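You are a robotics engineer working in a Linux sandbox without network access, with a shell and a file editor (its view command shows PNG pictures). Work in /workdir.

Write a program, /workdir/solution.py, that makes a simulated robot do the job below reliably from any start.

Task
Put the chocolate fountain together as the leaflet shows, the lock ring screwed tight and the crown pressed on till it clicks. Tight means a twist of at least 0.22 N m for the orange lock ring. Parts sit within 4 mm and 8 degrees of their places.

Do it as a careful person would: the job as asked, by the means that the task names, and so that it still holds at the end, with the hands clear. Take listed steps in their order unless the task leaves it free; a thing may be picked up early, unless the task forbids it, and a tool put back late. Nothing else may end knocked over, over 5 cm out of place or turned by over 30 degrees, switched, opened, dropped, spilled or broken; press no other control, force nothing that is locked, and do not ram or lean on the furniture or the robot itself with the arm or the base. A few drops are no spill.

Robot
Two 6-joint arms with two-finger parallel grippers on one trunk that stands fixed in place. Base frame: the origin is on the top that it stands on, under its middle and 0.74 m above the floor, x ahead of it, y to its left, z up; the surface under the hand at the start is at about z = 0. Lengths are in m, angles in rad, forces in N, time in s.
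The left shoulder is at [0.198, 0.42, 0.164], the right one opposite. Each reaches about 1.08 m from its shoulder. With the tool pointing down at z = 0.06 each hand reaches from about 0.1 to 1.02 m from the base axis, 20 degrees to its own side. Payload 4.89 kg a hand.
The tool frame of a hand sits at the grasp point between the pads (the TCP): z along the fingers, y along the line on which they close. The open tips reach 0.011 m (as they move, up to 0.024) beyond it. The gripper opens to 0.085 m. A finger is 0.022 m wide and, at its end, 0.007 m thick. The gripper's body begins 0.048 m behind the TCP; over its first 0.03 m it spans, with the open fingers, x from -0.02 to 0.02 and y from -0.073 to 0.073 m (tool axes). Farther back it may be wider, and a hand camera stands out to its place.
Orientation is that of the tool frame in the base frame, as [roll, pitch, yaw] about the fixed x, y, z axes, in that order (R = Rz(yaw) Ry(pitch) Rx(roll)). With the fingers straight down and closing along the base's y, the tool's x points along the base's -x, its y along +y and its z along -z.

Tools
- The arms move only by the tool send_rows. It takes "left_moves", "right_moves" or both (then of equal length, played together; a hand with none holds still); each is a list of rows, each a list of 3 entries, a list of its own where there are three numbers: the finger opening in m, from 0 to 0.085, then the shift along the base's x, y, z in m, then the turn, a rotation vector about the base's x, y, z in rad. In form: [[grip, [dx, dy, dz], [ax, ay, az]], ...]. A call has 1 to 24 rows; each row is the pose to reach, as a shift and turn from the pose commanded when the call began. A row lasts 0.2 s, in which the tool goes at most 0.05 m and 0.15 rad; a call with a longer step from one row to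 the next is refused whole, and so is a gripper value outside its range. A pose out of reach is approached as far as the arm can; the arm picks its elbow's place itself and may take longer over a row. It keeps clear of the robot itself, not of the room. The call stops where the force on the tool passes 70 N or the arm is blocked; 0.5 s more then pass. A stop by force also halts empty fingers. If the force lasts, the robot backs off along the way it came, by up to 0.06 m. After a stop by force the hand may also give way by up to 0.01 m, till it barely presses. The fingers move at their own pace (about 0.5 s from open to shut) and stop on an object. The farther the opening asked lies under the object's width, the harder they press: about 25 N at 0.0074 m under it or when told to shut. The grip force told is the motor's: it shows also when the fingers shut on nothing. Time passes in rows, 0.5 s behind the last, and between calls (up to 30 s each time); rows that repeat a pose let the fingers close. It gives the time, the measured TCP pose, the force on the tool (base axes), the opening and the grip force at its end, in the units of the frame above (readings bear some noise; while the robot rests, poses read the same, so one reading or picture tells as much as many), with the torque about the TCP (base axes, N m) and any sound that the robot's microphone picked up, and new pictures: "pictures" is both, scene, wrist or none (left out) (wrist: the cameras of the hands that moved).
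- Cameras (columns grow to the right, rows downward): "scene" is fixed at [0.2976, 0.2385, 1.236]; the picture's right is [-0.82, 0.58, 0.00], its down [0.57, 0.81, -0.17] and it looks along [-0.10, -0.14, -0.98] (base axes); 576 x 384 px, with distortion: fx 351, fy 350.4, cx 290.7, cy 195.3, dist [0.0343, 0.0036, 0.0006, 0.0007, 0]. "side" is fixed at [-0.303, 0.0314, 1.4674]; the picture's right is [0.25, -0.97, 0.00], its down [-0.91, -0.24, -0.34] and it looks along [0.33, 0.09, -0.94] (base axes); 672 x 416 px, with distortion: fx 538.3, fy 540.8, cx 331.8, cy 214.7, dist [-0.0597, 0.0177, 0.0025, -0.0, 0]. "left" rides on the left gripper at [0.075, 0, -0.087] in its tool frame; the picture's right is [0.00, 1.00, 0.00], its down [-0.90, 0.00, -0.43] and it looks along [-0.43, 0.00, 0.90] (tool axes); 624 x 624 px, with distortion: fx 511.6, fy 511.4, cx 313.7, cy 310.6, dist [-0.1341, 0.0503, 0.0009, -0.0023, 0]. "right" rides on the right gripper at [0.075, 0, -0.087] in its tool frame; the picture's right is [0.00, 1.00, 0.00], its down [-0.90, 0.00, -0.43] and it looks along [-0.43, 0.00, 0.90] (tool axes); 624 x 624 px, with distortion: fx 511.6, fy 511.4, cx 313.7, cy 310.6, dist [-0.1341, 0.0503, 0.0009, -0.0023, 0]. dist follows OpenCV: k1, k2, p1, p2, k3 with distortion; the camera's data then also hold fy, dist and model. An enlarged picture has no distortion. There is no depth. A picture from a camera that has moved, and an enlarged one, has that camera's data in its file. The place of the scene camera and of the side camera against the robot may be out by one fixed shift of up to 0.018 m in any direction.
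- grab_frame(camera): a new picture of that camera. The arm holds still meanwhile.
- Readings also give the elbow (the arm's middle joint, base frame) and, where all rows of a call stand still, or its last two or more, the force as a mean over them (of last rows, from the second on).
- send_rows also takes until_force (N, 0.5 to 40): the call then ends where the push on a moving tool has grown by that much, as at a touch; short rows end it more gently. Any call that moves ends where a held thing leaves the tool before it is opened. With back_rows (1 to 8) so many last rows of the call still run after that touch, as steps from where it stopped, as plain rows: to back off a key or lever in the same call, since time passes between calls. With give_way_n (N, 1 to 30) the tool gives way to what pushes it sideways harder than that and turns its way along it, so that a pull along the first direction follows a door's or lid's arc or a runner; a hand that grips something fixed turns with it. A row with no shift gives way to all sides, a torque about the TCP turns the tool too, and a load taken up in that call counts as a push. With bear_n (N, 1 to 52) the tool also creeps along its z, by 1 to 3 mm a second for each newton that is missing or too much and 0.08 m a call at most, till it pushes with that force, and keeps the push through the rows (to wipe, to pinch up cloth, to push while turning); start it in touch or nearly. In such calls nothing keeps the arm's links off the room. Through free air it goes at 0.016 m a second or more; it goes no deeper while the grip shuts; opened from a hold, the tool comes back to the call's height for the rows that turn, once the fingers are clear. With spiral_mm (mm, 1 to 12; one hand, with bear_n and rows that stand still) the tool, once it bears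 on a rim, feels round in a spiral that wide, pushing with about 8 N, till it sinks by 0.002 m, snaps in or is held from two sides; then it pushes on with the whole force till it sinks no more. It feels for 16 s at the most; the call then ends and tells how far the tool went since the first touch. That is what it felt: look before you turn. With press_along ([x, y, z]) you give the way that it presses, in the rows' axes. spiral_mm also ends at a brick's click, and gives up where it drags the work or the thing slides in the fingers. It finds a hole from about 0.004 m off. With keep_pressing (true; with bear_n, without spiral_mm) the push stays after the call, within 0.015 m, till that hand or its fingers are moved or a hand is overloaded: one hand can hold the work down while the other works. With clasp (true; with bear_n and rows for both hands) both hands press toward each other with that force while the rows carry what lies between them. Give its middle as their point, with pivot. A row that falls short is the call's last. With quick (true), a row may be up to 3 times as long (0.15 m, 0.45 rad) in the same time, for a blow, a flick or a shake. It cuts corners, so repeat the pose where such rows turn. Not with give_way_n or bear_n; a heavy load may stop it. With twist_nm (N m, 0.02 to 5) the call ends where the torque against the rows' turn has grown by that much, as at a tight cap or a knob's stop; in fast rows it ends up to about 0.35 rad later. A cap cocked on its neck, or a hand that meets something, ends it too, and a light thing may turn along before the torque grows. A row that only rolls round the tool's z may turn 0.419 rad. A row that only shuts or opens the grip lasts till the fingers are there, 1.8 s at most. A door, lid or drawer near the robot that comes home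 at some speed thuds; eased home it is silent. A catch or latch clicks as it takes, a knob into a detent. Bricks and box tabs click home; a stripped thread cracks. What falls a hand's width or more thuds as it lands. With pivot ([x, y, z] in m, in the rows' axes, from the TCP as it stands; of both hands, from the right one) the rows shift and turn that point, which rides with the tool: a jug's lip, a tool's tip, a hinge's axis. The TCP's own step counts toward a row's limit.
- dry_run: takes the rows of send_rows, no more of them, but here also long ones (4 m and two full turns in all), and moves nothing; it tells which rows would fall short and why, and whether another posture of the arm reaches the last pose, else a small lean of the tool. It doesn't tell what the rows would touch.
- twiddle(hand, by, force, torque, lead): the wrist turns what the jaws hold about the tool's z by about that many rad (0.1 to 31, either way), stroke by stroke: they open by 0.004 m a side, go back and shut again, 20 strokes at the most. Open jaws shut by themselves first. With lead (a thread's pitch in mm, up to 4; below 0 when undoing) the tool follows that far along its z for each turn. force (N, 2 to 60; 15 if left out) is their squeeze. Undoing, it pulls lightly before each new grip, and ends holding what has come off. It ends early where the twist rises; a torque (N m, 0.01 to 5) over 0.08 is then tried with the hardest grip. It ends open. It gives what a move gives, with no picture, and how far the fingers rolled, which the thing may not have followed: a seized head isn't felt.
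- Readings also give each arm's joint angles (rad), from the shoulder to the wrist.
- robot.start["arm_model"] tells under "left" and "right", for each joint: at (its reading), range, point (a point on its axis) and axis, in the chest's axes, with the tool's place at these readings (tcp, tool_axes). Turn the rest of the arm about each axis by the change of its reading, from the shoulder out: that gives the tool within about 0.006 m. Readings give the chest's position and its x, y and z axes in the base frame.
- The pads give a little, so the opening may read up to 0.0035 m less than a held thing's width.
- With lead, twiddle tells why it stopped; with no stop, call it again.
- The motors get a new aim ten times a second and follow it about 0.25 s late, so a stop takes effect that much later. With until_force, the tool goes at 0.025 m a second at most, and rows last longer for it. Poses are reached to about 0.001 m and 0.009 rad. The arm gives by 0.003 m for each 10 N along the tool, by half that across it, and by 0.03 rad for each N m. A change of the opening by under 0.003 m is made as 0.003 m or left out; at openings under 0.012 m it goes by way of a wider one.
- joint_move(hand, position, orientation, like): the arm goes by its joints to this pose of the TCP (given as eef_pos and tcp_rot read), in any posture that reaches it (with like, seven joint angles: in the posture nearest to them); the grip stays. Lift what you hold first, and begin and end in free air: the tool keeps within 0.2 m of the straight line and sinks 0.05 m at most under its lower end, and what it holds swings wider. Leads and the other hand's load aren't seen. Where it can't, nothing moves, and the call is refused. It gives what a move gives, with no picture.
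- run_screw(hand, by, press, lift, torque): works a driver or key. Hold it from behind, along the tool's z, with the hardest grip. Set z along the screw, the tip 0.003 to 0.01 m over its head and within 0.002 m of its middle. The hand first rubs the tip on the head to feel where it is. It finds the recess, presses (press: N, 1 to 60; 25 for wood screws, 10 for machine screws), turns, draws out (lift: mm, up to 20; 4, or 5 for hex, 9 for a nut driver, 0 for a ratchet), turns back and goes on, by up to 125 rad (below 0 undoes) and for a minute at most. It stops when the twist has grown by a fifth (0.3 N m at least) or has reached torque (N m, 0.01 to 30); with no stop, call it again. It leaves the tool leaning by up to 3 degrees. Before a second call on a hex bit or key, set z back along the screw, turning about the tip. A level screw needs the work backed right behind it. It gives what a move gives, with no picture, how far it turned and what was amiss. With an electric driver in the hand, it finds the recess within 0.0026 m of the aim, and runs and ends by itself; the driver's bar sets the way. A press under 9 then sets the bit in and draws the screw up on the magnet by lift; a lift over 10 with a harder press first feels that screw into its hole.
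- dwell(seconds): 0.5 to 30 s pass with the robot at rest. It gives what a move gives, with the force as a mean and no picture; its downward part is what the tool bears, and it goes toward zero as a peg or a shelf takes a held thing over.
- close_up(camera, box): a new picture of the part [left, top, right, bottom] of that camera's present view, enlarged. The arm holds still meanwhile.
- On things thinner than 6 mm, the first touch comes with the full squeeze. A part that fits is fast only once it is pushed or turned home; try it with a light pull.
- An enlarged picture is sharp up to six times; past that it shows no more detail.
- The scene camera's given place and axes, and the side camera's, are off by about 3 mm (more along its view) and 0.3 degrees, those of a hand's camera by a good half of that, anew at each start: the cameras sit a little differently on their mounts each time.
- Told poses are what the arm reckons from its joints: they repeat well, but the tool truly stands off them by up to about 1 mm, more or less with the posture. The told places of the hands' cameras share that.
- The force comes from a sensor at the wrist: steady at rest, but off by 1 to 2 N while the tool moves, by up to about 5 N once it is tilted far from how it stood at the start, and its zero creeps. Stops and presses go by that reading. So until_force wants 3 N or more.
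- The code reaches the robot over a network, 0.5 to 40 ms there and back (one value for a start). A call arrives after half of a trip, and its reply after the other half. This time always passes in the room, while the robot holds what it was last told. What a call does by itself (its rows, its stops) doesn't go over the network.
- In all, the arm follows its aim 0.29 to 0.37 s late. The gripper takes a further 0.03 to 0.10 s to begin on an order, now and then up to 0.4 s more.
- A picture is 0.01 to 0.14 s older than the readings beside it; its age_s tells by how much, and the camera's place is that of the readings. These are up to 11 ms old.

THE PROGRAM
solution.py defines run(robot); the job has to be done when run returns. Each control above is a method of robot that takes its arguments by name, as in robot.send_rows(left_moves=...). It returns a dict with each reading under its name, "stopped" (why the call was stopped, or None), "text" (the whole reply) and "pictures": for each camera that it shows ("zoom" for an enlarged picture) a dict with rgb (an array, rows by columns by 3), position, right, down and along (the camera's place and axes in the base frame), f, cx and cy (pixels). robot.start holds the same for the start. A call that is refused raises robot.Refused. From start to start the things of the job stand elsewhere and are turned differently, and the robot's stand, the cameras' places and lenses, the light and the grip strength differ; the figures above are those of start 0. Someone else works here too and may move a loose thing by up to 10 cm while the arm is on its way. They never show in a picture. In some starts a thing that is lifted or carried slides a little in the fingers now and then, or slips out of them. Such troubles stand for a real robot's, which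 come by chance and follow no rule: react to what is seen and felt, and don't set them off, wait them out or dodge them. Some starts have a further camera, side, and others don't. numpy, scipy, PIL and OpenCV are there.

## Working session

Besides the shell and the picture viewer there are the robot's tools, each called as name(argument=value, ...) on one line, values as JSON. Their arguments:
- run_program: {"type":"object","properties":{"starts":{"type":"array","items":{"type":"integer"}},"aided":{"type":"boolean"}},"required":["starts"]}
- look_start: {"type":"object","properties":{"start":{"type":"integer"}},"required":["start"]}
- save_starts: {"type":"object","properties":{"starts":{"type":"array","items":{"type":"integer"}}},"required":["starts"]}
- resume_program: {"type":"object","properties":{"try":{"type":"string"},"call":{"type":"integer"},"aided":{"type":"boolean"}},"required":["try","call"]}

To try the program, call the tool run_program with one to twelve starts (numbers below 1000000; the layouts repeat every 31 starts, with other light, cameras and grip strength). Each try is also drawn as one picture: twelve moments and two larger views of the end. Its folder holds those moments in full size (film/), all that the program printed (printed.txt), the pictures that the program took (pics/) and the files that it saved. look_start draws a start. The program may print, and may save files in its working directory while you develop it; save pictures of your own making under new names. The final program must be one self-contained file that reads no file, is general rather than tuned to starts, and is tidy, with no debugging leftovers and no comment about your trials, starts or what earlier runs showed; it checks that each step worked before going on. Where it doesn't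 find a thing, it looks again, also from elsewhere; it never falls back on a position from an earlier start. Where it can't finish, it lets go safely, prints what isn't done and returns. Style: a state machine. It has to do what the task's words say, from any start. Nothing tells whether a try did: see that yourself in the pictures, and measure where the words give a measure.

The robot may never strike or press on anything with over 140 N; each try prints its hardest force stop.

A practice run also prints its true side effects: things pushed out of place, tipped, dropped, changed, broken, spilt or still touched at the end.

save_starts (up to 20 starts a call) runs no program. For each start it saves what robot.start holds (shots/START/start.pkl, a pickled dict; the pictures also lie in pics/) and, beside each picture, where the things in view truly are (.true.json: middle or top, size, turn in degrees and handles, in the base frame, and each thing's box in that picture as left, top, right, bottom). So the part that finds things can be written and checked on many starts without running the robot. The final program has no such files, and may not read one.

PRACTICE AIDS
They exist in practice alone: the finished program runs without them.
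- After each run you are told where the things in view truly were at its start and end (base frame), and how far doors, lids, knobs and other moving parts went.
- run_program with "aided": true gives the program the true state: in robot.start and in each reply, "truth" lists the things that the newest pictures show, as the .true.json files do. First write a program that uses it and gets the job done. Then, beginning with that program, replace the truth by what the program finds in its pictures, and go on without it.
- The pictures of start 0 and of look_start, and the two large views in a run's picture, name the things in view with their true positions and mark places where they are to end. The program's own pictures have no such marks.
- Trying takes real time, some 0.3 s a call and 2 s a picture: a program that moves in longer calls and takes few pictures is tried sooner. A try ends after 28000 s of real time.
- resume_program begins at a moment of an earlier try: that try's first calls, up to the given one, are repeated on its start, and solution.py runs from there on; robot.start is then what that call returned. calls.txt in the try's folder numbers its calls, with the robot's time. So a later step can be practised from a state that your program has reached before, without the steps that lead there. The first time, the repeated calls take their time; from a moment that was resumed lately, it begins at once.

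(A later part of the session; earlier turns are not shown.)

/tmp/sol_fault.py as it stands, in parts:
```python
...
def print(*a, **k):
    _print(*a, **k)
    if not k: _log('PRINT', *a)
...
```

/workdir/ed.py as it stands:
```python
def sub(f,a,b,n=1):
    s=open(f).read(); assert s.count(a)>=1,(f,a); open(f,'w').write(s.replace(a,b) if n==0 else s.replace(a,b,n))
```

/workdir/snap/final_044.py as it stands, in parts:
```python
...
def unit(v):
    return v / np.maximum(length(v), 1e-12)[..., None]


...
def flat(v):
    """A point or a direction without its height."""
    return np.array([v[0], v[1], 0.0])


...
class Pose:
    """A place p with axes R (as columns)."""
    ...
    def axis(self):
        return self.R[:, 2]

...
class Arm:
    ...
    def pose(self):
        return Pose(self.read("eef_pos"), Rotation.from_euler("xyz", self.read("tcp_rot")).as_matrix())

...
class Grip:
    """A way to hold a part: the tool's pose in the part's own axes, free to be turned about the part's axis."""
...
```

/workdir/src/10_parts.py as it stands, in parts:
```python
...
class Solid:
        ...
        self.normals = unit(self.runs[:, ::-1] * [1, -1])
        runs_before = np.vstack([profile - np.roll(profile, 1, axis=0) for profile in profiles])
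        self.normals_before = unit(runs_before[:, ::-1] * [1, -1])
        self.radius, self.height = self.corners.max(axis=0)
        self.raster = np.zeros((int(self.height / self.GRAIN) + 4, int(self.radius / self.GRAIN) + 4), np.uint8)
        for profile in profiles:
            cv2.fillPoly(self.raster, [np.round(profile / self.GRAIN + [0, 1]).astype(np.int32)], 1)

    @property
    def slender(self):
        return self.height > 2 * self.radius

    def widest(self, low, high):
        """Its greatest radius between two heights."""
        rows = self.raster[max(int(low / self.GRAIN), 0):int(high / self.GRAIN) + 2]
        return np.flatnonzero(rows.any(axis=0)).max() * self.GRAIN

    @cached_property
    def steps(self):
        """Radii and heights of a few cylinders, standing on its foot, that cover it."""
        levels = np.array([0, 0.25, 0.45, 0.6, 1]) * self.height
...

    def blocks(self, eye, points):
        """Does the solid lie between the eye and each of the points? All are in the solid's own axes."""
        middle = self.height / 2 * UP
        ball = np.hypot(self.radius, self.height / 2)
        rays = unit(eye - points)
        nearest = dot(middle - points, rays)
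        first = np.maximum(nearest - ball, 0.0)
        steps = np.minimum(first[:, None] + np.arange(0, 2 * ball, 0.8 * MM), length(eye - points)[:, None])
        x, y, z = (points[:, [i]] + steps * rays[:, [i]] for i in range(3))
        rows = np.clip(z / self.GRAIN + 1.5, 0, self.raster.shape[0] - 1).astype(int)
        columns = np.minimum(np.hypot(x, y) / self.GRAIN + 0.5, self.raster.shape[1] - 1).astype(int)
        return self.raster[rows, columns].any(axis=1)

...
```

run_program(starts=[1552,1553,1554,1555,1556,1557,1558,1559,1561,1562,1564,1565])

```text
start 1552: the program ran to its end; ended at 574 s after 210 calls; force stops 0; side effects: none; picture: runs/045_start1552/film.png
truly, at the start (base frame, m): fountain base middle [0.283, 0.055, 0.046], turned -95.0 degrees; fountain basin middle [0.053, 0.217, 0.016], turned 127.0 degrees; white auger middle [0.388, -0.153, 0.082], turned -98.0 degrees; fountain column middle [0.399, 0.235, 0.071], turned 121.0 degrees; large tier middle [0.233, -0.141, 0.018], turned -94.0 degrees; medium tier middle [0.458, -0.318, 0.017], turned -31.0 degrees; small tier middle [0.253, -0.344, 0.015], turned 18.0 degrees; orange lock ring middle [0.327, 0.351, 0.007], turned -168.0 degrees; purple crown middle [0.389, 0.548, 0.012], turned 147.0 degrees; leaflet middle [0.588, 0.14, 0.133], turned -79.0 degrees; drying block middle [0.393, -0.118, 0.015], turned -98.0 degrees; milk pan middle [0.63, -0.46, 0.049], turned -90.0 degrees
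truly, at the end (base frame, m): fountain base middle [0.282, 0.056, 0.046], turned -95.0 degrees; fountain basin middle [0.282, 0.056, 0.071], turned 142.0 degrees; white auger middle [0.282, 0.056, 0.134], turned -84.0 degrees; fountain column middle [0.282, 0.055, 0.143], turned 90.0 degrees; large tier middle [0.282, 0.055, 0.121], turned -79.0 degrees; medium tier middle [0.282, 0.055, 0.154], turned -16.0 degrees; small tier middle [0.282, 0.055, 0.184], turned 77.0 degrees; orange lock ring middle [0.282, 0.056, 0.084], turned 123.0 degrees; purple crown middle [0.282, 0.055, 0.216], turned 58.0 degrees
basin: fitted, -0.2 mm from its seat, leaning by 0.2 degrees
lock ring: screwed tight with 0.47 N m, -0.5 mm from its seat, leaning by 0.9 degrees
auger: fitted, +0.0 mm from its seat, leaning by 0.3 degrees
column: fitted, -0.2 mm from its seat, leaning by 0.1 degrees
large tier: fitted, +0.3 mm from its seat, leaning by 0.5 degrees
medium tier: fitted, +0.3 mm from its seat, leaning by 0.4 degrees
small tier: fitted, +0.9 mm from its seat, leaning by 0.6 degrees
crown: clicked home, +0.3 mm from its seat, leaning by 0.4 degrees
The fountain is put together.

start 1553: the program ran to its end; ended at 550 s after 195 calls; force stops 0; side effects: none; picture: runs/045_start1553/film.png
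truly, at the start (base frame, m): fountain base middle [0.314, -0.042, 0.046], turned -52.0 degrees; fountain basin middle [0.111, 0.209, 0.016], turned 57.0 degrees; white auger middle [0.439, -0.349, 0.082], turned -95.0 degrees; fountain column middle [0.11, -0.187, 0.071], turned 61.0 degrees; large tier middle [0.303, -0.285, 0.018], turned -170.0 degrees; medium tier middle [0.409, -0.497, 0.017], turned 110.0 degrees; small tier middle [0.224, -0.477, 0.015], turned -60.0 degrees; orange lock ring middle [0.415, 0.243, 0.007], turned -85.0 degrees; purple crown middle [0.465, -0.069, 0.012], turned 6.0 degrees; leaflet middle [0.665, -0.021, 0.133], turned -82.0 degrees; drying block middle [0.443, -0.314, 0.015], turned -95.0 degrees; milk pan middle [0.68, -0.61, 0.049], turned -90.0 degrees
truly, at the end (base frame, m): fountain base middle [0.314, -0.041, 0.046], turned -54.0 degrees; fountain basin middle [0.314, -0.042, 0.071], turned 55.0 degrees; white auger middle [0.314, -0.042, 0.134], turned -95.0 degrees; fountain column middle [0.314, -0.042, 0.143], turned 61.0 degrees; large tier middle [0.314, -0.042, 0.121], turned -143.0 degrees; medium tier middle [0.314, -0.042, 0.155], turned -175.0 degrees; small tier middle [0.314, -0.042, 0.184], turned 28.0 degrees; orange lock ring middle [0.314, -0.041, 0.084], turned -138.0 degrees; purple crown middle [0.314, -0.042, 0.216], turned 20.0 degrees
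basin: fitted, +1.0 mm from its seat, leaning by 0.1 degrees
lock ring: screwed tight with 0.35 N m, -0.1 mm from its seat, leaning by 0.4 degrees
auger: fitted, +1.1 mm from its seat, leaning by 0.4 degrees
column: fitted, +0.1 mm from its seat, leaning by 0.3 degrees
large tier: fitted, -0.0 mm from its seat, leaning by 0.4 degrees
medium tier: fitted, -0.1 mm from its seat, leaning by 0.6 degrees
small tier: fitted, -0.1 mm from its seat, leaning by 0.5 degrees
crown: clicked home, -0.4 mm from its seat, leaning by 0.1 degrees
The fountain is put together.

start 1554: the program ran to its end; ended at 570 s after 201 calls; force stops 0; side effects: none; picture: runs/045_start1554/film.png
truly, at the start (base frame, m): fountain base middle [0.284, 0.05, 0.046], turned -56.0 degrees; fountain basin middle [0.288, 0.27, 0.016], turned -174.0 degrees; white auger middle [0.414, -0.244, 0.082], turned -83.0 degrees; fountain column middle [0.463, -0.337, 0.071], turned 141.0 degrees; large tier middle [0.273, -0.225, 0.018], turned 101.0 degrees; medium tier middle [0.362, -0.46, 0.017], turned 128.0 degrees; small tier middle [0.06, -0.205, 0.015], turned 125.0 degrees; orange lock ring middle [0.074, 0.2, 0.007], turned 36.0 degrees; purple crown middle [0.489, 0.231, 0.012], turned 29.0 degrees; milk pan middle [0.63, -0.56, 0.049], turned -90.0 degrees; leaflet middle [0.587, -0.066, 0.133], turned -83.0 degrees; drying block middle [0.41, -0.209, 0.015], turned -83.0 degrees
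truly, at the end (base frame, m): fountain base middle [0.283, 0.051, 0.046], turned -56.0 degrees; fountain basin middle [0.283, 0.052, 0.071], turned 141.0 degrees; white auger middle [0.283, 0.052, 0.134], turned -68.0 degrees; fountain column middle [0.283, 0.052, 0.143], turned 157.0 degrees; large tier middle [0.283, 0.052, 0.121], turned 132.0 degrees; medium tier middle [0.283, 0.051, 0.154], turned -141.0 degrees; small tier middle [0.283, 0.052, 0.184], turned 124.0 degrees; orange lock ring middle [0.283, 0.051, 0.084], turned 44.0 degrees; purple crown middle [0.283, 0.052, 0.216], turned 0.0 degrees
basin: fitted, +0.5 mm from its seat, leaning by 0.0 degrees
lock ring: screwed tight with 0.35 N m, +0.3 mm from its seat, leaning by 0.8 degrees
auger: fitted, +1.2 mm from its seat, leaning by 0.8 degrees
column: fitted, +0.5 mm from its seat, leaning by 0.1 degrees
large tier: fitted, +0.1 mm from its seat, leaning by 0.5 degrees
medium tier: fitted, +0.2 mm from its seat, leaning by 0.5 degrees
small tier: fitted, +0.2 mm from its seat, leaning by 0.3 degrees
crown: clicked home, +1.0 mm from its seat, leaning by 0.2 degrees
The fountain is put together.

start 1555: the program ran to its end; ended at 994 s after 376 calls; force stops 0; side effects: none; picture: runs/045_start1555/film.png
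truly, at the start (base frame, m): fountain base middle [0.203, -0.004, 0.046], turned -69.0 degrees; fountain basin middle [0.125, 0.221, 0.016], turned -20.0 degrees; white auger middle [0.448, -0.246, 0.082], turned -98.0 degrees; fountain column middle [0.435, -0.005, 0.071], turned 178.0 degrees; large tier middle [0.28, -0.188, 0.018], turned 1.0 degrees; medium tier middle [0.41, -0.369, 0.017], turned 136.0 degrees; small tier middle [0.228, -0.404, 0.015], turned -175.0 degrees; orange lock ring middle [0.446, 0.278, 0.007], turned -11.0 degrees; purple crown middle [0.438, 0.074, 0.012], turned 86.0 degrees; leaflet middle [0.638, -0.086, 0.133], turned -88.0 degrees; milk pan middle [0.63, -0.56, 0.049], turned -90.0 degrees; drying block middle [0.453, -0.21, 0.015], turned -98.0 degrees
truly, at the end (base frame, m): fountain base middle [0.203, -0.004, 0.046], turned -70.0 degrees; fountain basin middle [0.203, -0.004, 0.071], turned -37.0 degrees; white auger middle [0.203, -0.004, 0.134], turned -98.0 degrees; fountain column middle [0.203, -0.004, 0.143], turned 163.0 degrees; large tier middle [0.203, -0.004, 0.121], turned -2.0 degrees; medium tier middle [0.451, -0.082, 0.017], turned 15.0 degrees; small tier middle [0.228, -0.404, 0.015], turned -175.0 degrees; orange lock ring middle [0.203, -0.004, 0.084], turned -62.0 degrees; purple crown middle [0.438, 0.074, 0.012], turned 86.0 degrees; milk pan middle [0.63, -0.56, 0.049], turned -90.0 degrees
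basin: fitted, +0.4 mm from its seat, leaning by 0.2 degrees
lock ring: screwed tight with 0.38 N m, -0.7 mm from its seat, leaning by 0.6 degrees
auger: fitted, +1.9 mm from its seat, leaning by 5.2 degrees
column: fitted, +0.2 mm from its seat, leaning by 0.1 degrees
large tier: fitted, +0.8 mm from its seat, leaning by 0.9 degrees
medium tier: the left arm was stopped: stopped in row 15 (left hand): the held thing left the tool; the commanded pose is now the measured one
medium tier: it is not on the fountain
medium tier: can't find the medium tier
medium tier: it is not on the fountain
medium tier: can't find the medium tier
medium tier: it is not on the fountain
medium tier: can't find the medium tier
medium tier: it is not on the fountain
medium tier: can't find the medium tier
medium tier: it is not on the fountain
medium tier: can't find the medium tier
medium tier: it is not on the fountain
medium tier: can't find the medium tier
Not done: medium tier, small tier, crown

start 1556: the program ran to its end; ended at 548 s after 199 calls; force stops 0; side effects: none; picture: runs/045_start1556/film.png
truly, at the start (base frame, m): fountain base middle [0.355, 0.194, 0.046], turned -103.0 degrees; fountain basin middle [0.356, 0.502, 0.016], turned -137.0 degrees; white auger middle [0.465, -0.087, 0.082], turned -106.0 degrees; fountain column middle [0.489, -0.196, 0.071], turned -129.0 degrees; large tier middle [0.252, -0.013, 0.018], turned -62.0 degrees; medium tier middle [0.368, -0.231, 0.017], turned 168.0 degrees; small tier middle [0.126, -0.228, 0.015], turned -8.0 degrees; orange lock ring middle [0.129, 0.248, 0.007], turned 166.0 degrees; purple crown middle [0.491, 0.339, 0.012], turned -6.0 degrees; leaflet middle [0.657, 0.029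, 0.133], turned -96.0 degrees; drying block middle [0.475, -0.053, 0.015], turned -106.0 degrees; milk pan middle [0.68, -0.41, 0.049], turned -90.0 degrees
truly, at the end (base frame, m): fountain base middle [0.355, 0.193, 0.046], turned -103.0 degrees; fountain basin middle [0.355, 0.194, 0.071], turned 163.0 degrees; white auger middle [0.355, 0.193, 0.134], turned -75.0 degrees; fountain column middle [0.354, 0.193, 0.143], turned -101.0 degrees; large tier middle [0.354, 0.193, 0.121], turned -32.0 degrees; medium tier middle [0.355, 0.193, 0.154], turned -147.0 degrees; small tier middle [0.354, 0.193, 0.184], turned 8.0 degrees; orange lock ring middle [0.355, 0.193, 0.084], turned 173.0 degrees; purple crown middle [0.354, 0.193, 0.216], turned -44.0 degrees
basin: fitted, +0.8 mm from its seat, leaning by 0.3 degrees
lock ring: screwed tight with 0.36 N m, +0.2 mm from its seat, leaning by 1.0 degrees
auger: fitted, +2.1 mm from its seat, leaning by 0.8 degrees
column: fitted, +0.5 mm from its seat, leaning by 0.2 degrees
large tier: fitted, +1.3 mm from its seat, leaning by 0.8 degrees
medium tier: fitted, +1.0 mm from its seat, leaning by 0.5 degrees
small tier: fitted, +1.3 mm from its seat, leaning by 0.7 degrees
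crown: clicked home, +0.6 mm from its seat, leaning by 0.4 degrees
The fountain is put together.

start 1557: the program ran to its end; ended at 551 s after 199 calls; force stops 0; side effects: none; picture: runs/045_start1557/film.png
truly, at the start (base frame, m): fountain base middle [0.282, -0.031, 0.046], turned -96.0 degrees; fountain basin middle [0.233, 0.219, 0.016], turned -149.0 degrees; white auger middle [0.446, -0.267, 0.082], turned -91.0 degrees; fountain column middle [0.416, 0.068, 0.071], turned -81.0 degrees; large tier middle [0.228, -0.209, 0.018], turned -82.0 degrees; medium tier middle [0.383, -0.429, 0.017], turned -168.0 degrees; small tier middle [0.188, -0.358, 0.015], turned -40.0 degrees; orange lock ring middle [0.243, 0.428, 0.007], turned 78.0 degrees; purple crown middle [0.433, 0.349, 0.012], turned -105.0 degrees; milk pan middle [0.63, -0.56, 0.049], turned -90.0 degrees; leaflet middle [0.616, 0.008, 0.133], turned -89.0 degrees; drying block middle [0.446, -0.231, 0.015], turned -91.0 degrees
truly, at the end (base frame, m): fountain base middle [0.282, -0.031, 0.046], turned -97.0 degrees; fountain basin middle [0.282, -0.031, 0.071], turned -178.0 degrees; white auger middle [0.282, -0.031, 0.134], turned -91.0 degrees; fountain column middle [0.282, -0.03, 0.143], turned -95.0 degrees; large tier middle [0.282, -0.03, 0.121], turned -52.0 degrees; medium tier middle [0.282, -0.03, 0.154], turned -94.0 degrees; small tier middle [0.282, -0.03, 0.184], turned 6.0 degrees; orange lock ring middle [0.282, -0.031, 0.084], turned -4.0 degrees; purple crown middle [0.282, -0.03, 0.216], turned -165.0 degrees; milk pan middle [0.63, -0.56, 0.049], turned -90.0 degrees
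basin: fitted, +0.4 mm from its seat, leaning by 0.2 degrees
lock ring: screwed tight with 0.36 N m, -0.2 mm from its seat, leaning by 0.7 degrees
auger: fitted, +0.8 mm from its seat, leaning by 0.2 degrees
column: fitted, +0.3 mm from its seat, leaning by 0.1 degrees
large tier: fitted, +0.9 mm from its seat, leaning by 0.9 degrees
medium tier: fitted, +0.6 mm from its seat, leaning by 0.6 degrees
small tier: fitted, +0.7 mm from its seat, leaning by 0.8 degrees
crown: clicked home, +0.4 mm from its seat, leaning by 0.1 degrees
The fountain is put together.

start 1558: the program ran to its end; ended at 552 s after 202 calls; force stops 0; side effects: none; picture: runs/045_start1558/film.png
truly, at the start (base frame, m): fountain base middle [0.407, 0.214, 0.046], turned -88.0 degrees; fountain basin middle [0.369, 0.45, 0.016], turned 16.0 degrees; white auger middle [0.404, -0.026, 0.082], turned -97.0 degrees; fountain column middle [0.501, -0.088, 0.071], turned 15.0 degrees; large tier middle [0.281, -0.039, 0.018], turned 3.0 degrees; medium tier middle [0.382, -0.301, 0.017], turned 133.0 degrees; small tier middle [0.116, -0.058, 0.015], turned -75.0 degrees; orange lock ring middle [0.179, 0.486, 0.007], turned 5.0 degrees; purple crown middle [0.234, 0.216, 0.012], turned 139.0 degrees; drying block middle [0.409, 0.01, 0.015], turned -97.0 degrees; leaflet middle [0.666, 0.232, 0.133], turned -82.0 degrees; milk pan middle [0.68, -0.36, 0.049], turned -90.0 degrees
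truly, at the end (base frame, m): fountain base middle [0.406, 0.214, 0.046], turned -88.0 degrees; fountain basin middle [0.406, 0.214, 0.071], turned -29.0 degrees; white auger middle [0.407, 0.214, 0.134], turned -60.0 degrees; fountain column middle [0.407, 0.213, 0.143], turned 45.0 degrees; large tier middle [0.407, 0.213, 0.121], turned 33.0 degrees; medium tier middle [0.407, 0.214, 0.154], turned -179.0 degrees; small tier middle [0.407, 0.213, 0.184], turned -17.0 degrees; orange lock ring middle [0.406, 0.214, 0.084], turned -99.0 degrees; purple crown middle [0.407, 0.213, 0.216], turned 137.0 degrees
basin: fitted, +0.3 mm from its seat, leaning by 0.2 degrees
lock ring: it stuck 6 mm above its seat
lock ring: screwed tight with 0.45 N m, +0.3 mm from its seat, leaning by 0.9 degrees
auger: fitted, -1.4 mm from its seat, leaning by 0.8 degrees
column: fitted, -0.0 mm from its seat, leaning by 0.2 degrees
large tier: fitted, +0.2 mm from its seat, leaning by 0.6 degrees
medium tier: fitted, +0.5 mm from its seat, leaning by 0.6 degrees
small tier: fitted, +0.6 mm from its seat, leaning by 0.3 degrees
crown: clicked home, +0.2 mm from its seat, leaning by 0.2 degrees
The fountain is put together.

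start 1559: the program ran to its end; ended at 553 s after 200 calls; force stops 0; side effects: none; picture: runs/045_start1559/film.png
truly, at the start (base frame, m): fountain base middle [0.326, 0.129, 0.046], turned 153.0 degrees; fountain basin middle [0.266, 0.401, 0.016], turned -147.0 degrees; white auger middle [0.472, -0.126, 0.082], turned -107.0 degrees; fountain column middle [0.483, 0.281, 0.071], turned 44.0 degrees; large tier middle [0.331, -0.075, 0.018], turned -114.0 degrees; medium tier middle [0.43, -0.283, 0.017], turned 124.0 degrees; small tier middle [0.151, -0.191, 0.015], turned 63.0 degrees; orange lock ring middle [0.516, 0.447, 0.007], turned -50.0 degrees; purple crown middle [0.498, 0.081, 0.012], turned 60.0 degrees; leaflet middle [0.676, 0.239, 0.133], turned -88.0 degrees; drying block middle [0.483, -0.092, 0.015], turned -107.0 degrees; milk pan middle [0.68, -0.41, 0.049], turned -90.0 degrees
truly, at the end (base frame, m): fountain base middle [0.326, 0.129, 0.046], turned 153.0 degrees; fountain basin middle [0.326, 0.129, 0.071], turned 153.0 degrees; white auger middle [0.326, 0.129, 0.134], turned -93.0 degrees; fountain column middle [0.326, 0.13, 0.143], turned 17.0 degrees; large tier middle [0.326, 0.13, 0.121], turned -104.0 degrees; medium tier middle [0.326, 0.13, 0.154], turned 154.0 degrees; small tier middle [0.326, 0.13, 0.184], turned 78.0 degrees; orange lock ring middle [0.326, 0.129, 0.084], turned -99.0 degrees; purple crown middle [0.326, 0.13, 0.216], turned 75.0 degrees
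basin: fitted, +0.5 mm from its seat, leaning by 0.2 degrees
lock ring: screwed tight with 0.40 N m, -0.2 mm from its seat, leaning by 0.8 degrees
auger: fitted, -1.4 mm from its seat, leaning by 3.4 degrees
column: fitted, +0.1 mm from its seat, leaning by 0.3 degrees
large tier: fitted, +0.8 mm from its seat, leaning by 0.4 degrees
medium tier: fitted, +0.6 mm from its seat, leaning by 0.3 degrees
small tier: fitted, +0.6 mm from its seat, leaning by 0.4 degrees
crown: clicked home, +0.8 mm from its seat, leaning by 0.3 degrees
The fountain is put together.

start 1561: the program ran to its end; ended at 582 s after 204 calls; force stops 0; side effects: none; picture: runs/045_start1561/film.png
truly, at the start (base frame, m): fountain base middle [0.351, -0.013, 0.046], turned -87.0 degrees; fountain basin middle [0.341, 0.212, 0.016], turned -107.0 degrees; white auger middle [0.375, -0.249, 0.082], turned -102.0 degrees; fountain column middle [0.502, -0.241, 0.071], turned -59.0 degrees; large tier middle [0.162, -0.179, 0.018], turned -111.0 degrees; medium tier middle [0.433, -0.414, 0.017], turned -145.0 degrees; small tier middle [0.236, -0.352, 0.015], turned -89.0 degrees; orange lock ring middle [0.006, 0.283, 0.007], turned 79.0 degrees; purple crown middle [0.121, 0.159, 0.012], turned 27.0 degrees; leaflet middle [0.614, 0.095, 0.133], turned -98.0 degrees; drying block middle [0.383, -0.214, 0.015], turned -102.0 degrees; milk pan middle [0.63, -0.56, 0.049], turned -90.0 degrees
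truly, at the end (base frame, m): fountain base middle [0.35, -0.012, 0.046], turned -87.0 degrees; fountain basin middle [0.351, -0.012, 0.071], turned -137.0 degrees; white auger middle [0.351, -0.013, 0.134], turned -87.0 degrees; fountain column middle [0.35, -0.013, 0.143], turned -59.0 degrees; large tier middle [0.35, -0.013, 0.121], turned -111.0 degrees; medium tier middle [0.35, -0.013, 0.154], turned -85.0 degrees; small tier middle [0.35, -0.013, 0.184], turned -43.0 degrees; orange lock ring middle [0.35, -0.012, 0.084], turned 103.0 degrees; purple crown middle [0.35, -0.013, 0.216], turned 27.0 degrees; milk pan middle [0.63, -0.56, 0.049], turned -90.0 degrees
basin: fitted, +0.6 mm from its seat, leaning by 0.3 degrees
lock ring: screwed tight with 0.41 N m, +0.1 mm from its seat, leaning by 0.6 degrees
auger: fitted, -0.8 mm from its seat, leaning by 6.5 degrees
column: fitted, +0.5 mm from its seat, leaning by 0.2 degrees
large tier: fitted, +1.2 mm from its seat, leaning by 0.5 degrees
medium tier: fitted, +1.0 mm from its seat, leaning by 0.8 degrees
small tier: fitted, +1.2 mm from its seat, leaning by 0.6 degrees
crown: clicked home, +0.3 mm from its seat, leaning by 0.1 degrees
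The fountain is put together.

start 1562: the program ran to its end; ended at 551 s after 194 calls; force stops 0; side effects: none; picture: runs/045_start1562/film.png
truly, at the start (base frame, m): fountain base middle [0.301, 0.043, 0.046], turned 102.0 degrees; fountain basin middle [0.413, 0.374, 0.016], turned -11.0 degrees; white auger middle [0.526, -0.105, 0.082], turned -67.0 degrees; fountain column middle [0.42, 0.209, 0.071], turned -150.0 degrees; large tier middle [0.312, -0.179, 0.018], turned -81.0 degrees; medium tier middle [0.514, -0.303, 0.017], turned -132.0 degrees; small tier middle [0.265, -0.327, 0.015], turned -122.0 degrees; orange lock ring middle [0.202, 0.504, 0.007], turned 111.0 degrees; purple crown middle [0.23, 0.327, 0.012], turned -168.0 degrees; leaflet middle [0.681, 0.095, 0.133], turned -91.0 degrees; milk pan middle [0.68, -0.51, 0.049], turned -90.0 degrees; drying block middle [0.512, -0.072, 0.015], turned -67.0 degrees
truly, at the end (base frame, m): fountain base middle [0.301, 0.044, 0.046], turned 102.0 degrees; fountain basin middle [0.301, 0.044, 0.071], turned -72.0 degrees; white auger middle [0.301, 0.044, 0.134], turned -67.0 degrees; fountain column middle [0.301, 0.044, 0.143], turned -180.0 degrees; large tier middle [0.301, 0.044, 0.121], turned -66.0 degrees; medium tier middle [0.301, 0.044, 0.154], turned -117.0 degrees; small tier middle [0.301, 0.044, 0.184], turned -62.0 degrees; purple crown middle [0.301, 0.044, 0.216], turned 147.0 degrees
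basin: fitted, +0.0 mm from its seat, leaning by 0.1 degrees
lock ring: screwed tight with 0.36 N m, -0.4 mm from its seat, leaning by 0.7 degrees
auger: fitted, -0.3 mm from its seat, leaning by 5.6 degrees
column: fitted, +0.5 mm from its seat, leaning by 0.3 degrees
large tier: fitted, +0.5 mm from its seat, leaning by 0.6 degrees
medium tier: fitted, +0.4 mm from its seat, leaning by 0.6 degrees
small tier: fitted, +0.7 mm from its seat, leaning by 0.5 degrees
crown: clicked home, +0.4 mm from its seat, leaning by 0.1 degrees
The fountain is put together.

start 1564: the program ran to its end; ended at 630 s after 213 calls; force stops 0; side effects: none; picture: runs/045_start1564/film.png
truly, at the start (base frame, m): fountain base middle [0.435, 0.201, 0.046], turned -170.0 degrees; fountain basin middle [0.197, 0.206, 0.016], turned -81.0 degrees; white auger middle [0.456, -0.132, 0.082], turned -109.0 degrees; fountain column middle [0.178, 0.065, 0.071], turned 103.0 degrees; large tier middle [0.295, -0.021, 0.018], turned -90.0 degrees; medium tier middle [0.403, -0.27, 0.017], turned -17.0 degrees; small tier middle [0.158, -0.21, 0.015], turned 12.0 degrees; orange lock ring middle [0.317, 0.432, 0.007], turned 21.0 degrees; purple crown middle [0.442, 0.398, 0.012], turned 39.0 degrees; drying block middle [0.468, -0.098, 0.015], turned -109.0 degrees; leaflet middle [0.679, 0.03, 0.133], turned -96.0 degrees; milk pan middle [0.68, -0.41, 0.049], turned -90.0 degrees
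truly, at the end (base frame, m): fountain base middle [0.434, 0.202, 0.046], turned -175.0 degrees; fountain basin middle [0.434, 0.201, 0.071], turned -70.0 degrees; white auger middle [0.434, 0.202, 0.134], turned -79.0 degrees; fountain column middle [0.434, 0.202, 0.143], turned 133.0 degrees; large tier middle [0.434, 0.202, 0.121], turned -59.0 degrees; medium tier middle [0.434, 0.202, 0.155], turned 28.0 degrees; small tier middle [0.434, 0.202, 0.184], turned 28.0 degrees; orange lock ring middle [0.434, 0.202, 0.084], turned -36.0 degrees; purple crown middle [0.434, 0.202, 0.216], turned 9.0 degrees
basin: fitted, +0.9 mm from its seat, leaning by 0.3 degrees
lock ring: screwed tight with 0.39 N m, -0.5 mm from its seat, leaning by 0.8 degrees
auger: fitted, -0.3 mm from its seat, leaning by 2.3 degrees
column: fitted, +0.1 mm from its seat, leaning by 0.1 degrees
large tier: fitted, +0.9 mm from its seat, leaning by 0.4 degrees
medium tier: fitted, +0.7 mm from its seat, leaning by 0.4 degrees
small tier: fitted, -0.1 mm from its seat, leaning by 0.4 degrees
crown: clicked home, -0.0 mm from its seat, leaning by 0.5 degrees
The fountain is put together.

start 1565: the program ran to its end; ended at 643 s after 252 calls; force stops 0; side effects: none; picture: runs/045_start1565/film.png
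truly, at the start (base frame, m): fountain base middle [0.258, 0.04, 0.046], turned 124.0 degrees; fountain basin middle [0.423, 0.388, 0.016], turned -176.0 degrees; white auger middle [0.5, -0.186, 0.082], turned -90.0 degrees; fountain column middle [0.405, -0.023, 0.071], turned 75.0 degrees; large tier middle [0.327, -0.185, 0.018], turned -95.0 degrees; medium tier middle [0.339, -0.382, 0.017], turned 161.0 degrees; small tier middle [0.113, -0.173, 0.015], turned -52.0 degrees; orange lock ring middle [0.414, 0.104, 0.007], turned 0.0 degrees; purple crown middle [0.408, 0.199, 0.012], turned -143.0 degrees; leaflet middle [0.691, -0.064, 0.133], turned -84.0 degrees; drying block middle [0.5, -0.15, 0.015], turned -90.0 degrees; milk pan middle [0.68, -0.51, 0.049], turned -90.0 degrees
truly, at the end (base frame, m): fountain base middle [0.258, 0.04, 0.046], turned 122.0 degrees; fountain basin middle [0.258, 0.041, 0.071], turned 123.0 degrees; white auger middle [0.258, 0.041, 0.134], turned -90.0 degrees; fountain column middle [0.258, 0.041, 0.143], turned 75.0 degrees; large tier middle [0.258, 0.041, 0.121], turned -110.0 degrees; medium tier middle [0.258, 0.041, 0.155], turned 176.0 degrees; small tier middle [0.258, 0.041, 0.184], turned -52.0 degrees; orange lock ring middle [0.258, 0.04, 0.084], turned -26.0 degrees; purple crown middle [0.258, 0.041, 0.216], turned -143.0 degrees
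basin: fitted, +0.8 mm from its seat, leaning by 0.0 degrees
lock ring: it holds a twist of only 0.01 N m
lock ring: screwed tight with 0.52 N m, +0.0 mm from its seat, leaning by 0.2 degrees
auger: fitted, +0.2 mm from its seat, leaning by 6.4 degrees
column: fitted, +0.2 mm from its seat, leaning by 0.2 degrees
large tier: fitted, +1.4 mm from its seat, leaning by 0.6 degrees
medium tier: fitted, +1.2 mm from its seat, leaning by 0.8 degrees
small tier: fitted, +1.0 mm from its seat, leaning by 0.4 degrees
crown: clicked home, +0.8 mm from its seat, leaning by 0.2 degrees
The fountain is put together.
```

```bash
cd /workdir; ls runs/045_start1555/pics | grep png | sed -n 42,75p | tr '\n' ' '; python3 - <<'EOF'
import glob,cv2,numpy as np,json
fs=sorted(glob.glob('runs/045_start1555/pics/*.png'))
print(len(fs))
fs=[f for f in fs if int(f.split('/')[-1][:3])>=165][:24]
ims=[]
for f in fs:
    im=cv2.resize(cv2.imread(f),(260,260),interpolation=cv2.INTER_AREA); cv2.putText(im,f.split('/')[-1][:-4],(3,14),0,.5,(0,255,255)); ims.append(im)
cv2.imwrite('m.png',np.vstack([np.hstack(ims[i:i+6]) for i in range(0,24,6)]))
EOF
```

```text
191_left.png 194_left.png 196_right.png 198_right.png 200_left.png 202_left.png 204_right.png 207_left.png 210_left.png 212_right.png 214_right.png 216_right.png 219_right.png 222_right.png 224_right.png 231_left.png 233_left.png 237_left.png 240_left.png 242_right.png 244_left.png 246_left.png 248_right.png 250_right.png 253_right.png 255_right.png 257_right.png 259_left.png 261_right.png 263_right.png 265_right.png 269_left.png 271_left.png 273_left.png 137
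```

View /workdir/m.png

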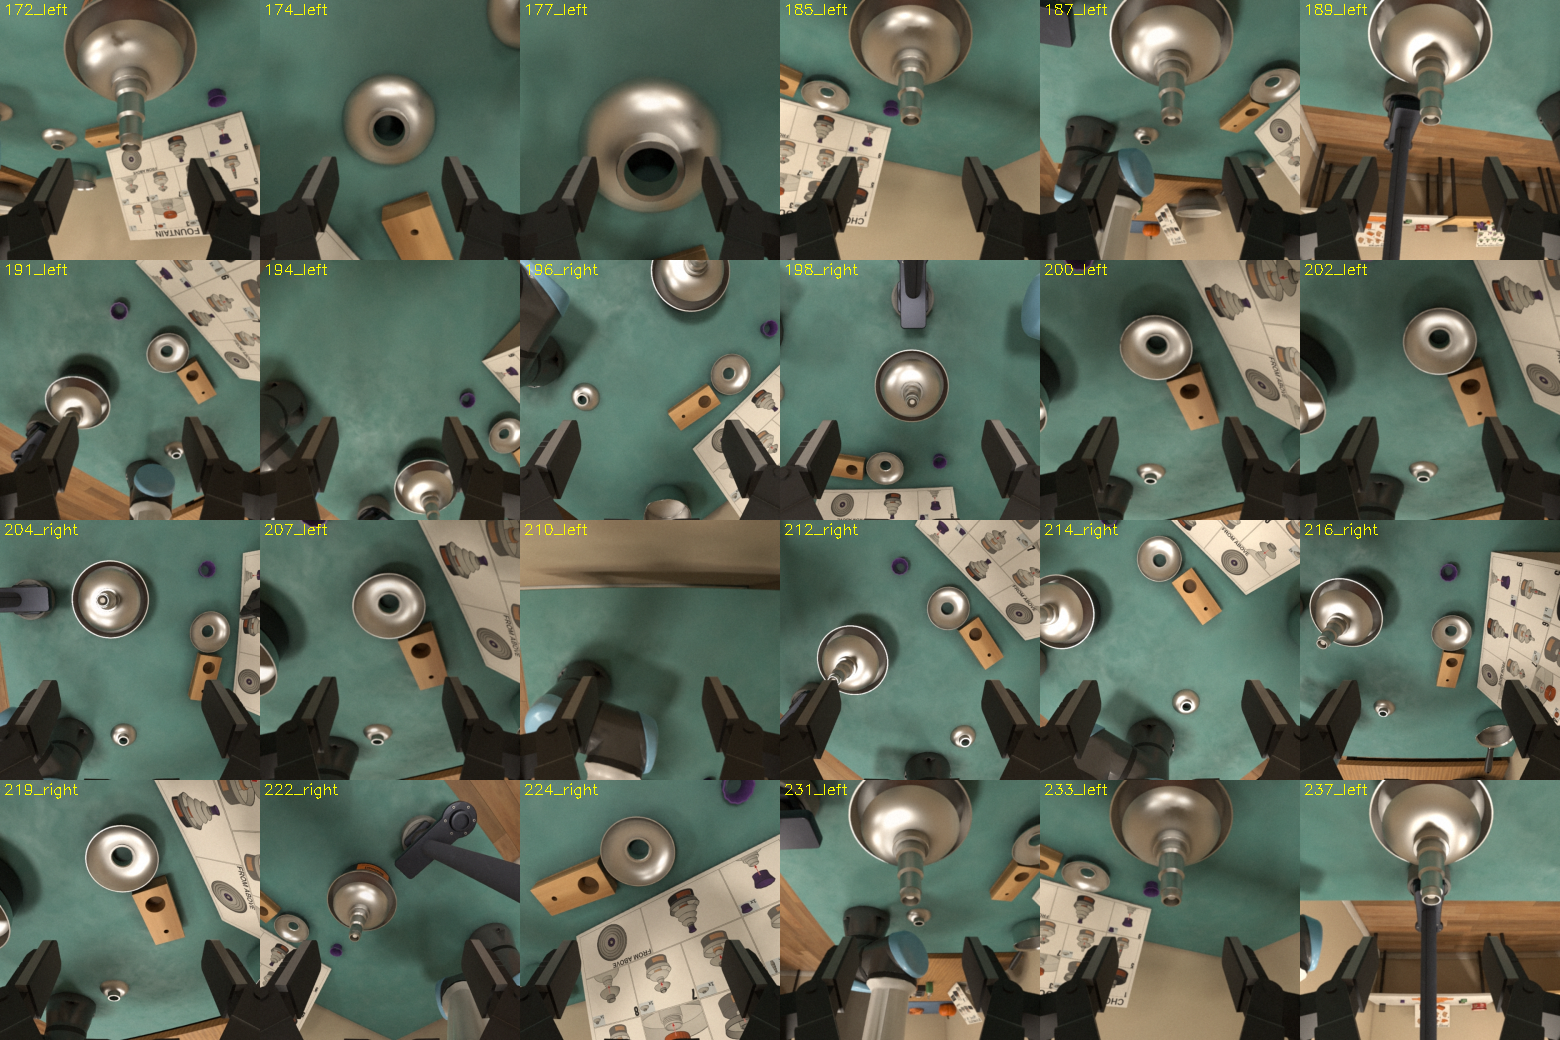

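```bash
cd /workdir; cp -r src snap/src13
python3 - <<'EOF'
from ed import sub
sub('src/10_parts.py','''    def widest(self, low, high):''','''    @property
    def shallow(self):
        return self.height < self.radius

    def widest(self, low, high):''')
sub('src/10_parts.py','''    def blocks(self, eye, points):''','''    def settled(self, pose):
        """Where it comes to rest when it is let go on the table: a shallow solid rocks down onto its foot."""
        if not (pose.stands or self.shallow and pose.lean < STEEP):
            return pose
        return Pose(flat(pose.p) - self.radius * (1 - pose.axis[2]) * unit(flat(pose.axis)))

    def blocks(self, eye, points):''')
EOF
grep -n "tumbles\|\.lies\|\.stands" src/*.py
```

```text
src/10_parts.py:70:        if not (pose.stands or self.shallow and pose.lean < STEEP):
src/10_parts.py:173:    def tumbles(self):
src/15_vision.py:263:        if pose.stands:
src/15_vision.py:270:        if not pose.lies:
src/55_search.py:57:                tumbled = [match for rest in part.tumbles for match in view.scan(part, rest, cells)]
src/55_search.py:61:                promise = match.merit - 0.5 * max(0.8 - match.shown, 0) - 0.25 * (match.pose.lies and not fallen)
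src/55_search.py:90:                mirrors_table = part is COLUMN and match.pose.stands      # then only its edges tell
src/55_search.py:110:        if part.tumbles and part in self.shop.fallen:
src/55_search.py:111:            guesses += [rest.shifted(flat(middle)) for rest in [ORIGIN] + part.tumbles]
src/55_search.py:112:        if part.solid.slender and pose.lies:
src/60_grips.py:64:        if not place.lies:
src/60_grips.py:74:    if place.stands:
src/60_grips.py:76:    if not place.lies:
src/60_grips.py:131:        first = 0.035 * (place.axis if place.stands else UP)
src/60_grips.py:132:        if place.p[2] < 0.04 and not (place.stands and part.solid.slender):
src/60_grips.py:216:        return place.stands or self.part is AUGER
src/60_grips.py:250:        if plan is None and place.lies:
src/80_assembly.py:158:        stood_well = origin.stands and abs(origin.p[2] - self.part.floors[0]) < 0.003
src/80_assembly.py:173:        shop.places[part] = Pose(flat(arm.held_pose.p)) if arm.held_pose.stands else arm.held_pose
```

```bash
cd /workdir; cmp solution.py snap/final_044.py && echo same; wc -l src/*.py; diff -r src snap/src13; cat build.sh
```

```text
same
   131 src/00_head.py
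   218 src/10_parts.py
   281 src/15_vision.py
   140 src/20_robot_model.py
   154 src/30_room.py
   215 src/40_arm.py
   245 src/50_table.py
   114 src/55_search.py
   286 src/60_grips.py
   124 src/70_measure.py
   415 src/80_assembly.py
  2323 total
diff -r src/10_parts.py snap/src13/10_parts.py
29,32d28
<     @property
<     def shallow(self):
<         return self.height < self.radius
< 
67,72d62
< 
<     def settled(self, pose):
<         """Where it comes to rest when it is let go on the table: a shallow solid rocks down onto its foot."""
<         if not (pose.stands or self.shallow and pose.lean < STEEP):
<             return pose
<         return Pose(flat(pose.p) - self.radius * (1 - pose.axis[2]) * unit(flat(pose.axis)))
#!/bin/bash
# build.sh [extra files...] : src/*.py + extras -> solution.py
cd /workdir; cat src/*.py "$@" > solution.py; python3 -m pyflakes solution.py 2>/dev/null; python3 -c "import ast;ast.parse(open('solution.py').read())"; wc -l solution.py
```

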